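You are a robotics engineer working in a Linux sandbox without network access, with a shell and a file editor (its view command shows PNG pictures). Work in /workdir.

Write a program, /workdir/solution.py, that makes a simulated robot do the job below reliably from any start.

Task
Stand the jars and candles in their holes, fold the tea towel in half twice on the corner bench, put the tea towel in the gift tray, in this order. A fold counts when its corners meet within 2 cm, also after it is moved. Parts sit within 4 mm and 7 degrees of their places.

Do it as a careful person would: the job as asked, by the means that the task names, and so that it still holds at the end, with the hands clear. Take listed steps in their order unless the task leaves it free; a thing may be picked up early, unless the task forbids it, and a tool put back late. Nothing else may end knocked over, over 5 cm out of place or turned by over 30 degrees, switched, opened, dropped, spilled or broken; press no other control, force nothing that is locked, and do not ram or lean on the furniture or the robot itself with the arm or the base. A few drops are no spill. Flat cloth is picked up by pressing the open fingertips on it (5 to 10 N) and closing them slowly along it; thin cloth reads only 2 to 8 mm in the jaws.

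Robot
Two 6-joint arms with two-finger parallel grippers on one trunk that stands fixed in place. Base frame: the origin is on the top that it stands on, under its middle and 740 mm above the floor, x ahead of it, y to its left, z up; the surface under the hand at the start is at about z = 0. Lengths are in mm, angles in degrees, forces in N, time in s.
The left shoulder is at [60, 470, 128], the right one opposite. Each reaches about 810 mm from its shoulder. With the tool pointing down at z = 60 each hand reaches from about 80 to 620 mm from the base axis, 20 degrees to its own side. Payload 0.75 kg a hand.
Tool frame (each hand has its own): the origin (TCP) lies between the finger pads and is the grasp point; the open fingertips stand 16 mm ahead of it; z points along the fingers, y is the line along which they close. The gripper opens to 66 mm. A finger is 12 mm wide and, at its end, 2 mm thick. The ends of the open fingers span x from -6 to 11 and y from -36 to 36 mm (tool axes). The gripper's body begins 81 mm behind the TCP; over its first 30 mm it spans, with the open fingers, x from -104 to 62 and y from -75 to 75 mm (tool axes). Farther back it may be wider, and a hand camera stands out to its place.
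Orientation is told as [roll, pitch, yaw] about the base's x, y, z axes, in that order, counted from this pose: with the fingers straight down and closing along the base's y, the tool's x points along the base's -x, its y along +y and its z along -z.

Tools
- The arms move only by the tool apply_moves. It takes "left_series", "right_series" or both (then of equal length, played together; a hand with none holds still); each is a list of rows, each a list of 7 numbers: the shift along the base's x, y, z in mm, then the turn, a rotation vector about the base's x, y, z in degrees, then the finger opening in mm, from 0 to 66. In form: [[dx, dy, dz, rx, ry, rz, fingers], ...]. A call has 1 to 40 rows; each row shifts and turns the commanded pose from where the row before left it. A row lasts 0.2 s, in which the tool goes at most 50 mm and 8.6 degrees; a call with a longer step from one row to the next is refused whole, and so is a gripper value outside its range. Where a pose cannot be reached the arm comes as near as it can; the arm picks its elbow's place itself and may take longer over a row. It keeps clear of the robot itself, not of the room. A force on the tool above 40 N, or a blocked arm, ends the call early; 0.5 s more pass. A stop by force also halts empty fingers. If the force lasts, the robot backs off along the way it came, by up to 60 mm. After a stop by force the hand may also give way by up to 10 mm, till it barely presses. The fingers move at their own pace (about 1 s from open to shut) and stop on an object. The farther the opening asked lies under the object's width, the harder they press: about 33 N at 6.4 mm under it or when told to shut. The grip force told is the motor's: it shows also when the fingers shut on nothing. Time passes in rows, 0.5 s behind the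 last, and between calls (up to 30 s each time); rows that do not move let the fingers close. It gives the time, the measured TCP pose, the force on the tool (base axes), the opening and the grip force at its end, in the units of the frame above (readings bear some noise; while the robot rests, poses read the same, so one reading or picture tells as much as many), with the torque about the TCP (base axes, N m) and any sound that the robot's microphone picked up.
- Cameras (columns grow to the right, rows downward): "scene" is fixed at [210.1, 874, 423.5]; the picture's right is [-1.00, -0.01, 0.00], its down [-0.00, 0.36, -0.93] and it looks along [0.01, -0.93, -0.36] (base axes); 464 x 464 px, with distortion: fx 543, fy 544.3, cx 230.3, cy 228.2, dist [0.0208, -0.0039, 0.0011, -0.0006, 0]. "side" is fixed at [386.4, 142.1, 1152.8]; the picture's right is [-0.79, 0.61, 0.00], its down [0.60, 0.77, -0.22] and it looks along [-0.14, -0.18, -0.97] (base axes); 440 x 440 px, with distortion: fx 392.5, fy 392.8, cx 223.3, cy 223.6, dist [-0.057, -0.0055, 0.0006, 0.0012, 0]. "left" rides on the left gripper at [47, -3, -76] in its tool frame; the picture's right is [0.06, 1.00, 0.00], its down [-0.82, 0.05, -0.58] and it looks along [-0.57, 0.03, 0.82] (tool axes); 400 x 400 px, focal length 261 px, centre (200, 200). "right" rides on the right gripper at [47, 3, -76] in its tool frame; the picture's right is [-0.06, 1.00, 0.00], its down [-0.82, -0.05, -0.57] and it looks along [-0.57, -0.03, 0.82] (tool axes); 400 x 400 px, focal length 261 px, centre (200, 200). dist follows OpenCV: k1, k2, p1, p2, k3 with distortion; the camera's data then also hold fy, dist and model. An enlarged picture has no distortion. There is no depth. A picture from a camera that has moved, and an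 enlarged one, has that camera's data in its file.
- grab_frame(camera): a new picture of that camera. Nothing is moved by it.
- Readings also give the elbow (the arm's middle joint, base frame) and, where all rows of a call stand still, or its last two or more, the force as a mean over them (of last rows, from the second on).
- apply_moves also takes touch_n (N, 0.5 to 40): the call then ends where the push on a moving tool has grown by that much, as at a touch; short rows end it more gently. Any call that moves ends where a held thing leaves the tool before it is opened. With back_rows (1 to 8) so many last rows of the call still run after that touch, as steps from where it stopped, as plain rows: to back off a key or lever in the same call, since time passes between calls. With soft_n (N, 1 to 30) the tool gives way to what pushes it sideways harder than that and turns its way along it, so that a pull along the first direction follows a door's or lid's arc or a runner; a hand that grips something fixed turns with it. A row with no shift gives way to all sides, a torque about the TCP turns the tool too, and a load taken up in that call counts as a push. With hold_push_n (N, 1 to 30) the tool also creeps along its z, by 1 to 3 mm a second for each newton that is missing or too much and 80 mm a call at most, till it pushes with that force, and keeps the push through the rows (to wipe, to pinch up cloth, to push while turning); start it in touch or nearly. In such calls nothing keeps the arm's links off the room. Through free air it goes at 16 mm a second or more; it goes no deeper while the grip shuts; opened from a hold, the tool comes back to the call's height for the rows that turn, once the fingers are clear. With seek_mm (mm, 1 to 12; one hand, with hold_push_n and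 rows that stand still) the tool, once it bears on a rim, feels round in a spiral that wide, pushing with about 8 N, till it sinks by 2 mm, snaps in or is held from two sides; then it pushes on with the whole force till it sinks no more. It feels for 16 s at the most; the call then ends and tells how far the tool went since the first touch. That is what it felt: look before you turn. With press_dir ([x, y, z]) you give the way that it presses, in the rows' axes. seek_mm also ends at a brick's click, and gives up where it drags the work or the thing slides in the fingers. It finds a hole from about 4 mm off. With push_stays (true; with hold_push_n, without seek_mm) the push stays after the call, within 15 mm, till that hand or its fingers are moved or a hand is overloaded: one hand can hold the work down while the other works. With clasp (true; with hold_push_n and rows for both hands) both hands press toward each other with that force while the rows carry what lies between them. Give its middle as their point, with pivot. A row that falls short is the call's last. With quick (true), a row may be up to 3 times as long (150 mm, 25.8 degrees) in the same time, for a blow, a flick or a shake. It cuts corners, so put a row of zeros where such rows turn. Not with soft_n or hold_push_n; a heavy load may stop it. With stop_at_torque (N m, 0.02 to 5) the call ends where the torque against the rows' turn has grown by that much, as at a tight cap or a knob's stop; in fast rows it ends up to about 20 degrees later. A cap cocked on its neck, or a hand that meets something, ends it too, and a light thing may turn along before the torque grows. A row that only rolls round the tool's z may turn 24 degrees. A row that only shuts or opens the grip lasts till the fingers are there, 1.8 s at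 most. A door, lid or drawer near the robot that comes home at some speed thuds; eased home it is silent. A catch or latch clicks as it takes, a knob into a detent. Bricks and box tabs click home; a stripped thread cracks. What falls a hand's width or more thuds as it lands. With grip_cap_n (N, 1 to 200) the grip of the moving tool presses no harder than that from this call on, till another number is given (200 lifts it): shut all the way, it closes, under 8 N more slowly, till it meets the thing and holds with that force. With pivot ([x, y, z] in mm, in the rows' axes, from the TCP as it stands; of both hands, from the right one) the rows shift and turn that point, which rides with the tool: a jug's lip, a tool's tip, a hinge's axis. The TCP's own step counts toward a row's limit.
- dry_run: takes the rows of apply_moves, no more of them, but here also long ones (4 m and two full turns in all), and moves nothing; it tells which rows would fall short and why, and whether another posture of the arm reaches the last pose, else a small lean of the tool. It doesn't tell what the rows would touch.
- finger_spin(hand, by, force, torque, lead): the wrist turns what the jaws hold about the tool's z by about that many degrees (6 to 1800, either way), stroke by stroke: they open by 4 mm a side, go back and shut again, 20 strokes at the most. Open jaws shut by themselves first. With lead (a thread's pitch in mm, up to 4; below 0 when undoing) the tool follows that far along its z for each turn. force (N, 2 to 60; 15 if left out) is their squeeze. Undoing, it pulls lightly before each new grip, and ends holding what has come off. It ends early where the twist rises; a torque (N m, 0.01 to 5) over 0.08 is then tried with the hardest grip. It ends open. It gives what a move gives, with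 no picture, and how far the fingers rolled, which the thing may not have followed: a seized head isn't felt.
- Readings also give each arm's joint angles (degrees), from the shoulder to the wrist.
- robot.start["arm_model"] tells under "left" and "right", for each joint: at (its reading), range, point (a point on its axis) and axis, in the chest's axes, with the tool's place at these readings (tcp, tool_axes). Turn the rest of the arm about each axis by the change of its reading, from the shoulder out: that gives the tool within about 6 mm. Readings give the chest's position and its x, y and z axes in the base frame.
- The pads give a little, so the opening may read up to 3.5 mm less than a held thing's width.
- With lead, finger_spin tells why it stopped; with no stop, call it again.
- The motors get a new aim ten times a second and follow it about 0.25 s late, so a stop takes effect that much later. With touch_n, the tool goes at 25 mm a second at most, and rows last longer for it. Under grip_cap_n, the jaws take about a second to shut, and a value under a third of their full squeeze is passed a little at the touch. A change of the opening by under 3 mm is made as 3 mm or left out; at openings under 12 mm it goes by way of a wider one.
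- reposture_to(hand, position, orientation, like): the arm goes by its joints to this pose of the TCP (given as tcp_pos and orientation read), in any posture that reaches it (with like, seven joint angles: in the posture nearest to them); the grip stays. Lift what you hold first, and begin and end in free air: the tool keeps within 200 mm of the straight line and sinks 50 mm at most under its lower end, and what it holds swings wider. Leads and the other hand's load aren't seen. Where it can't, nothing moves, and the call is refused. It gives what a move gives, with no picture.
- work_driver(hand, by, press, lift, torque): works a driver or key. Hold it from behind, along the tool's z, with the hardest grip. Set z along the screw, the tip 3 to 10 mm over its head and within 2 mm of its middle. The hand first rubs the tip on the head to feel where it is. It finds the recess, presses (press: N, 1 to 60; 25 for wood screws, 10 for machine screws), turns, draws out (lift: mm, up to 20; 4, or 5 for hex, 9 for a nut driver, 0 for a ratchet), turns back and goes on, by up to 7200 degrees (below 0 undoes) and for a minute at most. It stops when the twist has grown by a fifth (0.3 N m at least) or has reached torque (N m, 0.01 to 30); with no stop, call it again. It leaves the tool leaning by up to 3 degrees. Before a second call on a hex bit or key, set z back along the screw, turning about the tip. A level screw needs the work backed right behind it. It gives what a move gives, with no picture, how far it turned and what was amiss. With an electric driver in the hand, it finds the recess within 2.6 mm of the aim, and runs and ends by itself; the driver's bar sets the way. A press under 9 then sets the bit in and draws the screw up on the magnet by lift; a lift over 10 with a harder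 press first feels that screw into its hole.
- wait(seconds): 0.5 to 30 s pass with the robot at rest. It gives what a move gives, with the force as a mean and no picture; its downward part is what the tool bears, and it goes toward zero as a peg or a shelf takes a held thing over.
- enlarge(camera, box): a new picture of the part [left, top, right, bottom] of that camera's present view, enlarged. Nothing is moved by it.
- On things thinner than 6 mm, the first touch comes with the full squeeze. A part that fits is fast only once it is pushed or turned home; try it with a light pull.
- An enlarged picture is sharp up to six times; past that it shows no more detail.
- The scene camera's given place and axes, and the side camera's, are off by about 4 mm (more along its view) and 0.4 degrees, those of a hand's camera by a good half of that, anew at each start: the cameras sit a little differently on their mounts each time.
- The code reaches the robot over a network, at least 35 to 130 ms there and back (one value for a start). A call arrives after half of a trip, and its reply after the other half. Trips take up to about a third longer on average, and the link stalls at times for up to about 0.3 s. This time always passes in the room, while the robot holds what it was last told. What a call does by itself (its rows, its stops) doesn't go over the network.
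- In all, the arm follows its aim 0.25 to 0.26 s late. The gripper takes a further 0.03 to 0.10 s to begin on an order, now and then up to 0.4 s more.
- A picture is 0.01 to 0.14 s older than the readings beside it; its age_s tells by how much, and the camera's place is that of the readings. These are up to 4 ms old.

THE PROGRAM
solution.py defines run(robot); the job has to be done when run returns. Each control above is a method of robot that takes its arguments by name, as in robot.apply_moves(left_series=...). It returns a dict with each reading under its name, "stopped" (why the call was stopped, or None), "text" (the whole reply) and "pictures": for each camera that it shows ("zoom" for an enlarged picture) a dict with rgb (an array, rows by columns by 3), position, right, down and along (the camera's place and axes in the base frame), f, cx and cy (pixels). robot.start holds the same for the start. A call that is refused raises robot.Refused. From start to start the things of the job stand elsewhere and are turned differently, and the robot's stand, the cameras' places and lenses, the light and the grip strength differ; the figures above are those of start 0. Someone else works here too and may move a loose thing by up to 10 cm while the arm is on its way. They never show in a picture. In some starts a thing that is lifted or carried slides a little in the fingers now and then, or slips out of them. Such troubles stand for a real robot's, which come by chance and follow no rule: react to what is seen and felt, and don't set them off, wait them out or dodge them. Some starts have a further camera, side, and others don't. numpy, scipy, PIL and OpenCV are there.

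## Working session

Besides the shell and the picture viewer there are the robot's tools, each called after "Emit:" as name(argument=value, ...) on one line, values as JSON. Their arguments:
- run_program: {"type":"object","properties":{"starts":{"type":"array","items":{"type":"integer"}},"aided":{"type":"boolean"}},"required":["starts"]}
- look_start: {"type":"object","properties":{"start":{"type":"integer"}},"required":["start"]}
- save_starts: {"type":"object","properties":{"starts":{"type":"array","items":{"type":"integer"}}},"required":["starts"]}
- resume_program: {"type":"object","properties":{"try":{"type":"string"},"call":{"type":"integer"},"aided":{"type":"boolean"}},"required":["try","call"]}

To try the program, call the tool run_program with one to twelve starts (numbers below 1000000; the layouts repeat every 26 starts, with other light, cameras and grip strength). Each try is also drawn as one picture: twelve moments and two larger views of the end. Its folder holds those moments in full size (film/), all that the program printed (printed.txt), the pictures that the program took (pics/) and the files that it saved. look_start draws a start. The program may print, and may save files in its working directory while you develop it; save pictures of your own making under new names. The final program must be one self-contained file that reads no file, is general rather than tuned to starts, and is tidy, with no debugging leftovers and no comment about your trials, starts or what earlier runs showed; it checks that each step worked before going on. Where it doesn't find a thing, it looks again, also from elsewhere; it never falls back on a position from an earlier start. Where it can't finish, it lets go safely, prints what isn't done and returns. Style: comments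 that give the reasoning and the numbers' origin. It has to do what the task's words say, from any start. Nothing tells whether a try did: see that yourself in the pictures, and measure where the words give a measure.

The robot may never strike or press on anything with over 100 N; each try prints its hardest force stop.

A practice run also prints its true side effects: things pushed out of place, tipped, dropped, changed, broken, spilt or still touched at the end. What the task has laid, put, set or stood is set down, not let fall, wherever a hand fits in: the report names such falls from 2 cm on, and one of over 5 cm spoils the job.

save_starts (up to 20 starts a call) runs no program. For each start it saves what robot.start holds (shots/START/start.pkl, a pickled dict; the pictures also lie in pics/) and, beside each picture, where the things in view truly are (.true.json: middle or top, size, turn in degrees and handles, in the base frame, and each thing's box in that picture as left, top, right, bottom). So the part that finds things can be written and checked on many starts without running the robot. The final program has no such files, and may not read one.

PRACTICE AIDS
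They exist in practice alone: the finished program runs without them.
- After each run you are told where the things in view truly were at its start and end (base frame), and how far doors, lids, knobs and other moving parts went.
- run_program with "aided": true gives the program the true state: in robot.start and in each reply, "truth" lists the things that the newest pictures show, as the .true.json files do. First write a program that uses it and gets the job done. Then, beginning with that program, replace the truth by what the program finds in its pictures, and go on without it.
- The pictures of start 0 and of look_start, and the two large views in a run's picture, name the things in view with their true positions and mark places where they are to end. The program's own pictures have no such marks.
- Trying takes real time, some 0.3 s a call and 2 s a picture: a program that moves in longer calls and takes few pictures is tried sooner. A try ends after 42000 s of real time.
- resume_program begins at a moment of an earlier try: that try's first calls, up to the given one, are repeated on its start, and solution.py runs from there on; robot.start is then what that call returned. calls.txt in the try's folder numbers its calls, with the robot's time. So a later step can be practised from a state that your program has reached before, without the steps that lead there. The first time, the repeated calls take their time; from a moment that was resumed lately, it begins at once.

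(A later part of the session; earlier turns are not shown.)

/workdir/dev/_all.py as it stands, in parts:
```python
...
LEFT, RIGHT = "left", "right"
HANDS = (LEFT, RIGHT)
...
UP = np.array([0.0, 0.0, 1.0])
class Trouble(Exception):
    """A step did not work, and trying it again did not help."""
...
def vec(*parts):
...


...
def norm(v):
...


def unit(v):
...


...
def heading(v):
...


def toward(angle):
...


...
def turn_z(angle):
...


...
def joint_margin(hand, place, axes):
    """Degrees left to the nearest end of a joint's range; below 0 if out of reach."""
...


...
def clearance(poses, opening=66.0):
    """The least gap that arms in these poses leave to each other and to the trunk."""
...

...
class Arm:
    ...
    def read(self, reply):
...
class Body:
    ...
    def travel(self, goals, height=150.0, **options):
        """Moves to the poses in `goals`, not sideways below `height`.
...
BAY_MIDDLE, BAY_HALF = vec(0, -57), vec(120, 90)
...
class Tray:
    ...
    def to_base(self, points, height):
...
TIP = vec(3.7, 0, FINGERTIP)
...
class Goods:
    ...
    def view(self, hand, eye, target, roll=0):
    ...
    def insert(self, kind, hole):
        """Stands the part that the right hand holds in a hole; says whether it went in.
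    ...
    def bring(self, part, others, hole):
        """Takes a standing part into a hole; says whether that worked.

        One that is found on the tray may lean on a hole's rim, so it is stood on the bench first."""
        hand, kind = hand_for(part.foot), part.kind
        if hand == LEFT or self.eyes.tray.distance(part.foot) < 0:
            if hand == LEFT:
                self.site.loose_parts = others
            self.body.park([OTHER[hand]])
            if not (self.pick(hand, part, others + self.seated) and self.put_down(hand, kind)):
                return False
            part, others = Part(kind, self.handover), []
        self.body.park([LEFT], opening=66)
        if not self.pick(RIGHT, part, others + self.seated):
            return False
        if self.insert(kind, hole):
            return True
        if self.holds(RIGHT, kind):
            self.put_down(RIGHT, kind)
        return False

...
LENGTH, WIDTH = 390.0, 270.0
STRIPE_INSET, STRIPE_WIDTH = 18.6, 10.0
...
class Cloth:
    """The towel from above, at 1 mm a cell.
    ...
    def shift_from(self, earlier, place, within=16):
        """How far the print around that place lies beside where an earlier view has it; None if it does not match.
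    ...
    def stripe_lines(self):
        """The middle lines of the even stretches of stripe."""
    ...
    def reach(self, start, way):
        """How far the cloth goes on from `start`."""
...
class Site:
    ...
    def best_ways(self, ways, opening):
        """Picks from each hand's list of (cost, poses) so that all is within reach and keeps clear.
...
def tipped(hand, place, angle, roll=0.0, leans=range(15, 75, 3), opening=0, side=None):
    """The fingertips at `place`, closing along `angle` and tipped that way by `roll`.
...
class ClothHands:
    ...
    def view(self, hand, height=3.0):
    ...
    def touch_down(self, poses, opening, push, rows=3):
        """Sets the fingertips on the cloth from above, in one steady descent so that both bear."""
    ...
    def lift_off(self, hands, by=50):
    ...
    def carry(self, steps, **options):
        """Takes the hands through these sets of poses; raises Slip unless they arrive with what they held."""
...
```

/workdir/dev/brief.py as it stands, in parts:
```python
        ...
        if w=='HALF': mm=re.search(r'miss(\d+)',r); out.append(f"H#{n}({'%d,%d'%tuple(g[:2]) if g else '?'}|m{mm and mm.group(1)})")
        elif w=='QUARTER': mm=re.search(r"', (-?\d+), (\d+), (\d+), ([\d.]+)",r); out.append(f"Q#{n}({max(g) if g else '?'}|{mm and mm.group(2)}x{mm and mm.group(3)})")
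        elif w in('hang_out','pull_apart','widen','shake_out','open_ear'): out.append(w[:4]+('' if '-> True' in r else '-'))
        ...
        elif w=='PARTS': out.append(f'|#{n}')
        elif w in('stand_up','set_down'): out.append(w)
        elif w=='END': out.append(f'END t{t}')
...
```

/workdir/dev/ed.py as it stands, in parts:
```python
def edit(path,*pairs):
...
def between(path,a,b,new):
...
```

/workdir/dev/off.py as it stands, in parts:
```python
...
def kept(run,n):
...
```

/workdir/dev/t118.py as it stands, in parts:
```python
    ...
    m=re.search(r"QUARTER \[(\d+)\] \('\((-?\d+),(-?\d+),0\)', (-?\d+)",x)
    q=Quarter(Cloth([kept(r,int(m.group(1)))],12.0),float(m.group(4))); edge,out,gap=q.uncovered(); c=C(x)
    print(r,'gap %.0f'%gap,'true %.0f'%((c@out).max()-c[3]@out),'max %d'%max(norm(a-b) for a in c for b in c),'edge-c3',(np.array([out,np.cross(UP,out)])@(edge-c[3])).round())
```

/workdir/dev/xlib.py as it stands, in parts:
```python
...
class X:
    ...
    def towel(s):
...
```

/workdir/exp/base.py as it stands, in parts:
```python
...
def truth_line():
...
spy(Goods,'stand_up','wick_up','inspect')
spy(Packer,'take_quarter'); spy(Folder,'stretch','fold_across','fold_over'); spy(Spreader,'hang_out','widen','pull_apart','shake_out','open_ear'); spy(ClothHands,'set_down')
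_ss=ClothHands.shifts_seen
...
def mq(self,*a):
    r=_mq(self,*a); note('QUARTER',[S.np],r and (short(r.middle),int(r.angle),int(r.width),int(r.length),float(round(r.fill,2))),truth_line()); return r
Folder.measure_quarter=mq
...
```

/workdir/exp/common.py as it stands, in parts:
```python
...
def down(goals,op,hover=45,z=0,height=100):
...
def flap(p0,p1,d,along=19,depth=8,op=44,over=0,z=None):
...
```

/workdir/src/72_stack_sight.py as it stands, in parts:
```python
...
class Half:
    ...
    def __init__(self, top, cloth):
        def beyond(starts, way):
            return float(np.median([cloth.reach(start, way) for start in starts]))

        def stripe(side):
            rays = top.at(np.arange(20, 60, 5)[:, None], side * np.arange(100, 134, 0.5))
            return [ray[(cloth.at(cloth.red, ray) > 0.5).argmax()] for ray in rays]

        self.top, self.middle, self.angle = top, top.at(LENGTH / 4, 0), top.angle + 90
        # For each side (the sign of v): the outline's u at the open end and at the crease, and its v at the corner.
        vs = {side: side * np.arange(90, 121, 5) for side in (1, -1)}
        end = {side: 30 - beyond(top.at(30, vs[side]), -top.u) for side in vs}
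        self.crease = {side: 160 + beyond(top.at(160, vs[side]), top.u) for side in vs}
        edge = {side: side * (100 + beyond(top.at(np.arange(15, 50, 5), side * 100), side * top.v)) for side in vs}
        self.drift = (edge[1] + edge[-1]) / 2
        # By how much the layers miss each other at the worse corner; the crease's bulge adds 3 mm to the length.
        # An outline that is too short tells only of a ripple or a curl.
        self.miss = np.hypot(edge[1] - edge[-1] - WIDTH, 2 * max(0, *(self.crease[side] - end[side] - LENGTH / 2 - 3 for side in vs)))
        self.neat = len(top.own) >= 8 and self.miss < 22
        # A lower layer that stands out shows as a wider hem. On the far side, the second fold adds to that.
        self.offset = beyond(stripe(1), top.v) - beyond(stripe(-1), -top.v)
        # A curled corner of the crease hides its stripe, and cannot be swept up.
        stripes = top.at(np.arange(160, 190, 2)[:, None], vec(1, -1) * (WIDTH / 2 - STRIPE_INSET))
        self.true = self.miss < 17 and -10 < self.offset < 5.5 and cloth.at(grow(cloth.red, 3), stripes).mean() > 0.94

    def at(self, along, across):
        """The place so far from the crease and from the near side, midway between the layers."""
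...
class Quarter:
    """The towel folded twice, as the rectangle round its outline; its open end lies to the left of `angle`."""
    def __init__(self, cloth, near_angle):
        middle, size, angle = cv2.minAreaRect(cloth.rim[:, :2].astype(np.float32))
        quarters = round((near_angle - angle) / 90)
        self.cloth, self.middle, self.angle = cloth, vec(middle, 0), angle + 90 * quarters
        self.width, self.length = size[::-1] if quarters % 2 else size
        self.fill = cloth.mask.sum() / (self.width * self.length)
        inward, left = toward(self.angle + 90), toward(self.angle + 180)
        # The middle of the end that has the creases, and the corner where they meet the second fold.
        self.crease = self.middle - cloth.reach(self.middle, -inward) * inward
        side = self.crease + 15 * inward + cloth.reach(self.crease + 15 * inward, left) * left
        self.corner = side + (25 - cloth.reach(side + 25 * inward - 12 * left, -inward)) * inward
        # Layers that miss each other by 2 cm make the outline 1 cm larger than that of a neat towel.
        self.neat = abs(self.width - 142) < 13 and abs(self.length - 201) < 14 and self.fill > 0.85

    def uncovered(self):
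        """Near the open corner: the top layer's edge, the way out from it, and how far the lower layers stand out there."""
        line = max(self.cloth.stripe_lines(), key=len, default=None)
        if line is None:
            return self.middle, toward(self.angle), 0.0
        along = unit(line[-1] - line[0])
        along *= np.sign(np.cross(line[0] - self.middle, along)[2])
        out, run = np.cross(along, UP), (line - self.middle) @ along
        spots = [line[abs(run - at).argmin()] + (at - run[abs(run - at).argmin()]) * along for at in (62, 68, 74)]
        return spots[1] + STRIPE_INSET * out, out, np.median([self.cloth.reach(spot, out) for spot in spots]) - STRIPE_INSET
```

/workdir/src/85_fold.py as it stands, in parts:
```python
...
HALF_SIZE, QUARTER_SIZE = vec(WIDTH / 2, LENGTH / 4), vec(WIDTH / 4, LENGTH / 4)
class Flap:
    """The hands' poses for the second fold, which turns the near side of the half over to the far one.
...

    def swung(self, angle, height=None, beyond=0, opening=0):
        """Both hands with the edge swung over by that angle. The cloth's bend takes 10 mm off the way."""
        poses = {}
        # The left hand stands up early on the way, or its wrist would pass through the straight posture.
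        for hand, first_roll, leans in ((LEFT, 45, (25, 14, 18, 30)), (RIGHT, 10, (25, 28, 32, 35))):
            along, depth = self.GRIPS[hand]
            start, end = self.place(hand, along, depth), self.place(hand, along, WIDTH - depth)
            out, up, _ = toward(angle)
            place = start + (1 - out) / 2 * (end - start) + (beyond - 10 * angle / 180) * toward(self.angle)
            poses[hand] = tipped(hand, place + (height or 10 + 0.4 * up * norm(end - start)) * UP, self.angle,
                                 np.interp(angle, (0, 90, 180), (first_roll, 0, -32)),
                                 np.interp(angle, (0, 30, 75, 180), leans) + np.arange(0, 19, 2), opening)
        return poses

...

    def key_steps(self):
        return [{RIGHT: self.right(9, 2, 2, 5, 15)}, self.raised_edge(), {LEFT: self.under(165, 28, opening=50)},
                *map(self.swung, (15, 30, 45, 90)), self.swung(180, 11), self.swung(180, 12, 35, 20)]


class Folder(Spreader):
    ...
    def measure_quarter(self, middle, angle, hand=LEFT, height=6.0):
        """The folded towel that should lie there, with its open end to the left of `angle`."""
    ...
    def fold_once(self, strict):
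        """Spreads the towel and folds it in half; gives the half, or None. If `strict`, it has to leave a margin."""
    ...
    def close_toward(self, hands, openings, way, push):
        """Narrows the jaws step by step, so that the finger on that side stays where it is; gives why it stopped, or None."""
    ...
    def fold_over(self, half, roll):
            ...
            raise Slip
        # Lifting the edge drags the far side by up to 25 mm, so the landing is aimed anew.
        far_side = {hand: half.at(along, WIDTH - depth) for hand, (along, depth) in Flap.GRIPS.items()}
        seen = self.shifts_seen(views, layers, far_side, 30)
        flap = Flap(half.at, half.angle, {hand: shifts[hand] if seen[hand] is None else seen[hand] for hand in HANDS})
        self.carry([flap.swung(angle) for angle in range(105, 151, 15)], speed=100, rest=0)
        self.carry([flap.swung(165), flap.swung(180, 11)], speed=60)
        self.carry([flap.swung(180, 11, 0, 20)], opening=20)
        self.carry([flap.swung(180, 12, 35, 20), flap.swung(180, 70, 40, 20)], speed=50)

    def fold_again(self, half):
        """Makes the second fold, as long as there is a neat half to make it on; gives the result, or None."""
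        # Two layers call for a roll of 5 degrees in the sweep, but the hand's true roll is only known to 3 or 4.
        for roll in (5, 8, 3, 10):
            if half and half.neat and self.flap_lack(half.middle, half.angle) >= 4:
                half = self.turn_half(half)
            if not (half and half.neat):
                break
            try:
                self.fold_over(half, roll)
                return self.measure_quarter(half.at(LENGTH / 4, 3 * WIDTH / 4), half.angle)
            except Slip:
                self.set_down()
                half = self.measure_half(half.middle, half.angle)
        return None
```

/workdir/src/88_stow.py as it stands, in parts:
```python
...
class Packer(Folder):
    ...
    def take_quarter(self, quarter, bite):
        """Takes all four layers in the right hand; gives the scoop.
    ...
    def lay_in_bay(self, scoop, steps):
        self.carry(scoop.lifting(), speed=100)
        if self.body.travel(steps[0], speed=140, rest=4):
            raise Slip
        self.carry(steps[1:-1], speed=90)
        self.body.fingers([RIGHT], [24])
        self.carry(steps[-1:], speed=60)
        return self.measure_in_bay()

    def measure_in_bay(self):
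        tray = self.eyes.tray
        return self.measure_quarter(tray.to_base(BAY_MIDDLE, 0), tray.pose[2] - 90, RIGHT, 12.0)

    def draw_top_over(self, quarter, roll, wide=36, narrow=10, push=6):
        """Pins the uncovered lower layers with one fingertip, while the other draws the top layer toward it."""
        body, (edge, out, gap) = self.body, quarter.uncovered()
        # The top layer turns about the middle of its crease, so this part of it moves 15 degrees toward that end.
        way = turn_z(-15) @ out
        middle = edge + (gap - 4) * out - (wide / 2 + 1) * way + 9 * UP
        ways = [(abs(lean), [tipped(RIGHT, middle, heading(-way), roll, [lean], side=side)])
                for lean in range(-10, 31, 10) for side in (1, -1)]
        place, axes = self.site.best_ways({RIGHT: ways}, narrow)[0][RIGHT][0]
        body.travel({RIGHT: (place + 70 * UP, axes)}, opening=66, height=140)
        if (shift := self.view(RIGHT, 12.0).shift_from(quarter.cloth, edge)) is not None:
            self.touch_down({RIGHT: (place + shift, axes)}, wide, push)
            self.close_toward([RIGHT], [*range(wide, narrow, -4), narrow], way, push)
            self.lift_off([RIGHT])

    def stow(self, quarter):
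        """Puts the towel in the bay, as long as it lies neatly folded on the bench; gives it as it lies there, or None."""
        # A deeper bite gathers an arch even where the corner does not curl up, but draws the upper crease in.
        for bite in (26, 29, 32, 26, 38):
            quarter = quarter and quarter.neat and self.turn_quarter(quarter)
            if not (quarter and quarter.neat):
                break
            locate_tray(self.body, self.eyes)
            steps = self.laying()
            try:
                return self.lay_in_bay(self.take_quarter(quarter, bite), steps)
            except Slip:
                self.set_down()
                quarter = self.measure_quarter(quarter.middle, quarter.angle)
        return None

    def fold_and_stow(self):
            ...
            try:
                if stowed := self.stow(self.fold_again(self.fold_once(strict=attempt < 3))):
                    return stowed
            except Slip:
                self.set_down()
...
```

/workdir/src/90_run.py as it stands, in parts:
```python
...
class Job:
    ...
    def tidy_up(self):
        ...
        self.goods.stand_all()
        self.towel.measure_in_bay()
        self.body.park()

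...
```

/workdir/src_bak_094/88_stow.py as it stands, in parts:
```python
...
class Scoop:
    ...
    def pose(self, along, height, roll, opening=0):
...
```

View /workdir/viz/a.png

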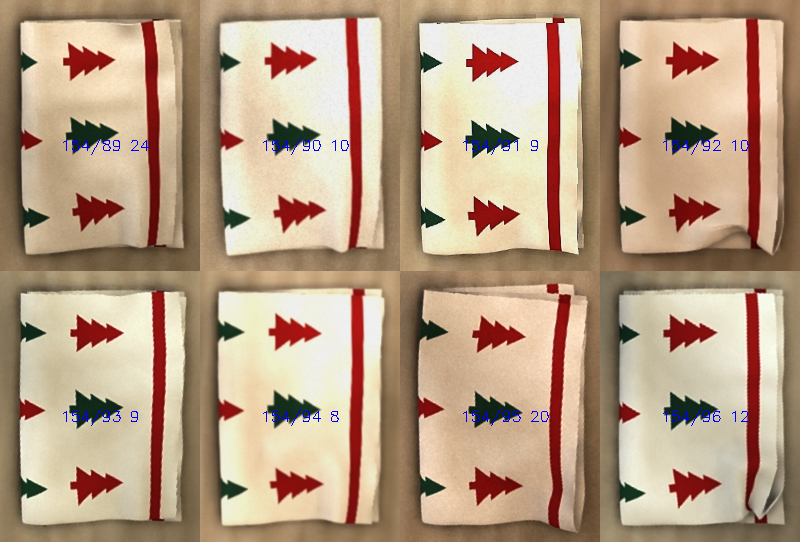

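```bash
cd /workdir && python3 - <<'EOF'
import sys; sys.path.insert(0,'dev')
from ed import *
s=open('src/72_stack_sight.py').read(); s=s[:s.index('        # Layers that miss each other by 2 cm make')]+'''        # Layers that miss each other by 2 cm make the outline 1 cm larger than that of a neat towel.
        misfit = max(abs(self.width - 142), abs(self.length - 202))
        self.edge, self.out, self.uncovered = self.top_edge()
        self.neat = misfit < 14 and self.fill > 0.85
        self.spoilt = misfit > 25 or self.fill < 0.8 or self.uncovered > 20

    def top_edge(self):
        """The top layer's edge 35 mm from its corner, the way out from there, and how far the lower layers stand out."""
        lines = [line for line in self.cloth.stripe_lines() if len(line) > 12]
        if not lines:
            return self.middle, toward(self.angle), 0.0
        out = toward(self.angle) * np.sign((max(lines, key=len).mean(0) - self.middle) @ toward(self.angle))
        # Of two stripes, the top layer's lies nearer to the middle line.
        inner = self.middle + 62 * np.cross(UP, out)
        line = min(lines, key=lambda line: np.linalg.norm(line - inner, axis=1).min())
        along, nearest = unit(line[-1] - line[0]), line[np.linalg.norm(line - inner, axis=1).argmin()]
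        spot = nearest + ((inner - nearest) @ along) * along
        return spot + STRIPE_INSET * out, out, np.median([self.cloth.reach(spot + k * along, out) for k in (-6, 0, 6)]) - STRIPE_INSET
'''
open('src/72_stack_sight.py','w').write(s)
between('src/88_stow.py','    def draw_top_over','    def stow(self','')
edit('src/88_stow.py',
("""        return self.measure_in_bay()

    def measure_in_bay(self):
        tray = self.eyes.tray
        return self.measure_quarter(tray.to_base(BAY_MIDDLE, 0), tray.pose[2] - 90, RIGHT, 12.0)
""","""
    def neat_in_bay(self):
        \"\"\"Looks at the towel in the bay and squares it up; says whether it lies there folded.\"\"\"
        tray = self.eyes.tray
        middle = tray.to_base(BAY_MIDDLE, 0)
        quarter = self.square_up(middle, tray.pose[2] - 90, RIGHT, 12.0)
        return bool(quarter) and not quarter.spoilt and norm(quarter.middle - middle) < 40
"""),
("gives it as it lies there, or None.","says whether that worked."),
("""                return self.lay_in_bay(self.take_quarter(quarter, bite), steps)
""","""                self.lay_in_bay(self.take_quarter(quarter, bite), steps)
                return self.neat_in_bay()
"""),
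("""                quarter = self.measure_quarter(quarter.middle, quarter.angle)
        return None
""","""                quarter = self.measure_quarter(quarter.middle, quarter.angle)
        return False
"""),
("""                if stowed := self.stow(self.fold_again(self.fold_once(strict=attempt < 3))):
                    return stowed
""","""                if self.stow(self.fold_again(self.fold_once(strict=attempt < 3))):
                    return
"""))
edit('src/90_run.py',("""        self.towel.measure_in_bay()
""","""        if not self.towel.neat_in_bay():
            raise Trouble("the tea towel no longer lies folded in the tray")
"""))
edit('src/85_fold.py',
("def swung(self, angle, height=None, beyond=0, opening=0):","def swung(self, angle, height=None, beyond=0, opening=0, last_roll=-32):"),
("(first_roll, 0, -32))","(first_roll, 0, last_roll))"),
("self.swung(180, 11), self.swung(180, 12, 35, 20)]","self.swung(180, 11), *self.wiping()]"),
("""    def key_steps(self):
""","""    def wiping(self):
        \"\"\"The open fingers' way off the edge, on which the upper ones smooth it down.\"\"\"
        return [self.swung(180, height, beyond, 20, roll) for height, beyond, roll in (
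            (12, 22, -32), (10, 30, -1), (10, 52, -1), (70, 55, -1))]

    def key_steps(self):
"""),
("self.carry([flap.swung(180, 12, 35, 20), flap.swung(180, 70, 40, 20)], speed=50)","self.carry(flap.wiping(), speed=50)"),
("return self.measure_quarter(half.at(LENGTH / 4, 3 * WIDTH / 4), half.angle)","return self.square_up(half.at(LENGTH / 4, 3 * WIDTH / 4), half.angle)"),
("""    def fold_again(self, half):
""","""    def draw_top_over(self, quarter, hand, height, roll):
        \"\"\"Pins the uncovered lower layers with one fingertip, while the other draws the top layer toward it.\"\"\"
        # The top layer turns about the middle of its crease, so this part of it moves 15 degrees toward that end.
        way, opening = turn_z(-15) @ quarter.out, int(min(quarter.uncovered + 20, 38))
        pin = quarter.edge + min(quarter.uncovered - 4, 20) * quarter.out + (height - 3) * UP
        ways = [(abs(lean), [tipped(hand, pin - (opening / 2 + 1) * way, heading(-way), roll, [lean], side=side)])
                for lean in range(-10, 41, 10) for side in (1, -1)]
        place, axes = self.site.best_ways({hand: ways}, 14)[0][hand][0]
        self.body.travel({hand: (place + 70 * UP, axes)}, opening=66, height=140)
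        if (shift := self.view(hand, height).shift_from(quarter.cloth, quarter.edge)) is not None:
            self.touch_down({hand: (place + shift, axes)}, opening, 6)
            self.close_toward([hand], [*range(opening, 16, -4), 13], way, 6)
            self.lift_off([hand])

    def square_up(self, middle, angle, hand=LEFT, height=6.0):
        \"\"\"Draws the top layer of the folded towel there over the others, if it ends short; gives the towel, or None.\"\"\"
        # Both fingertips bear at a roll of some 4 degrees; the hand's true roll is searched for around that.
        for roll in (4, 3, 5.5, 1.5, 7, None):
            quarter = self.measure_quarter(middle, angle, hand, height)
            if roll is None or not (quarter and 11 < quarter.uncovered < 50):
                return quarter
            self.draw_top_over(quarter, hand, height, roll)
            middle = quarter.middle

    def fold_again(self, half):
"""))
edit('src/72_stack_sight.py',("self.true = self.miss < 17","self.true = self.miss < 14"))
edit('exp/base.py',("float(round(r.fill,2))),truth_line())","float(round(r.fill,2))),r and 'unc%d'%r.uncovered,truth_line())"),("'stretch','fold_across','fold_over')","'stretch','fold_across','fold_over','draw_top_over')"))
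edit('dev/t118.py',("edge,out,gap=q.uncovered()","edge,out,gap=q.edge,q.out,q.uncovered"),("print(r,'gap","print(r,int(q.neat),int(q.spoilt),'gap"))
edit('dev/brief.py',("""x{mm and mm.group(3)})")""","""x{mm and mm.group(3)}{''.join(re.findall(r' u(?=nc)|(?<=unc)[-0-9]+',r))})")"""),("elif w in('stand_up','set_down')","elif w in('stand_up','set_down','draw_top_over','take_quarter')"))
EOF
python3 dev/t118.py 148 154 158 161 | cut -c1-70 | paste - - | sed 's/_start/\//g; s/edge-c3//g'; python3 dev/build.py exp/base.py exp/k6.py; python3 - <<'EOF'
import sys; sys.path.insert(0,'/workdir/dev')
from off import *
for n in (8,12,16):
    q=Quarter(Cloth([kept('161_start96',n)],12.0),-79); print(int(q.width),int(q.length),round(q.fill,2),q.uncovered,q.spoilt,q.middle)
for m,a in (((335,55,0),3),((335,20,0),-3)):
    f=Flap(lambda al,ac: vec(m)+turn_z(a)@vec(vec(ac,al)-HALF_SIZE,0),a)
    for p in [f.swung(180,11,0,20)]+f.wiping(): print([(int(joint_margin(h,*p[h])),(p[h][0]+p[h][1]@TIP).round()) for h in HANDS],int(clearance(p,40)))
EOF
```

```text
148/79 1 0 gap 9 true 10 max 10  [ -3. -37.]	148/80 1 0 gap 12 true 11 max 12  [  1. -37.]
148/82 1 0 gap 19 true 24 max 27  [  4. -33.]	148/83 1 0 gap 9 true 11 max 11  [  3. -32.]
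148/84 1 0 gap 10 true 12 max 13  [ -2. -35.]	148/85 1 0 gap 8 true 9 max 9  [  2. -34.]
148/86 1 0 gap 7 true 9 max 17  [ -0. -41.]	154/89 1 0 gap 17 true 21 max 28  [  5. -37.]
154/90 1 0 gap 8 true 13 max 15  [  4. -35.]	154/91 1 0 gap 15 true 22 max 30  [  7. -43.]
154/92 1 0 gap 7 true 9 max 11  [ -3. -40.]	154/94 1 0 gap 7 true 11 max 13  [  7. -35.]
154/95 1 0 gap 16 true 20 max 24  [ -0. -33.]	154/96 1 0 gap 17 true 18 max 22  [ -1. -32.]
158/96 1 1 gap 25 true 31 max 38  [  1. -37.]	161/96 0 1 gap 38 true 44 max 48  [  2. -31.]
158 208 0.87 32.9 True [ 339.14 -499.44    0.  ]
145 204 0.93 17.4 False [ 339.74 -507.9     0.  ]
145 201 0.92 8.899999999999999 False [ 339.86 -510.88    0.  ]
[(25, array([419., 127.,  17.])), (9, array([435., -28.,  17.]))] 60
[(22, array([441., 128.,  18.])), (4, array([457., -27.,  18.]))] 66
[(34, array([447., 128.,  10.])), (24, array([463., -27.,  10.]))] 60
[(34, array([469., 130.,  10.])), (20, array([485., -26.,  10.]))] 60
[(39, array([472., 130.,  70.])), (23, array([488., -26.,  70.]))] 60
[(16, array([426.,  83.,  17.])), (21, array([426., -73.,  17.]))] 60
[(11, array([448.,  82.,  18.])), (17, array([448., -75.,  18.]))] 60
[(30, array([454.,  81.,  10.])), (32, array([454., -75.,  10.]))] 60
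[(27, array([476.,  80.,  10.])), (29, array([476., -76.,  10.]))] 60
[(31, array([479.,  80.,  70.])), (33, array([479., -76.,  70.]))] 60
```

```bash
cd /workdir; ls; wc -l src/*.py; head -c 600 solution.py; cat exp/k6.py
```

```text
dev
exp
pics
runs
shots
solution.py
src
src_bak_094
src_bak_111
src_bak_114
src_bak_119
start0
viz
   174 src/10_core.py
    39 src/15_bias.py
   226 src/20_motion.py
   226 src/30_picture.py
   176 src/40_tray.py
   129 src/45_eyes.py
    46 src/50_survey.py
    61 src/52_tray_move.py
   213 src/55_parts_sight.py
   351 src/60_parts.py
   315 src/70_cloth_sight.py
    72 src/72_stack_sight.py
   140 src/75_site.py
   434 src/80_spread.py
   265 src/85_fold.py
   163 src/88_stow.py
    67 src/90_run.py
  3097 total
154: 3/8 (stow skews top layer in 89,91,95,96; 93 elbow turned over -> restore_elbow works, 156)
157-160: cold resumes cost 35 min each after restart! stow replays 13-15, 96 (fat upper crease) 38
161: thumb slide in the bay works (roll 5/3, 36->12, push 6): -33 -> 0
from itertools import combinations, product

import numpy as np
import cv2
from scipy import ndimage
from scipy.optimize import least_squares, linear_sum_assignment
from scipy.spatial.transform import Rotation, Slerp

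# All lengths are in mm, all angles in degrees, all places in the base frame.

LEFT, RIGHT = "left", "right"
HANDS = (LEFT, RIGHT)
SIDE = {LEFT: 1, RIGHT: -1}
OTHER = {LEFT: RIGHT, RIGHT: LEFT}
UP = np.array([0.0, 0.0, 1.0])


class Trouble(Exception):
    """A step did not work, and trying it again did not help."""


class Slip(Exception):
    """A hand missed the towel or lost class Enough(BaseException): pass
_sv=Spreader.survey
def sv(self):
    if S.clock>1500: raise Enough
    return _sv(self)
Spreader.survey=sv
def run(robot):
    try: whole(robot)
    except Enough: note('ABORT')
```

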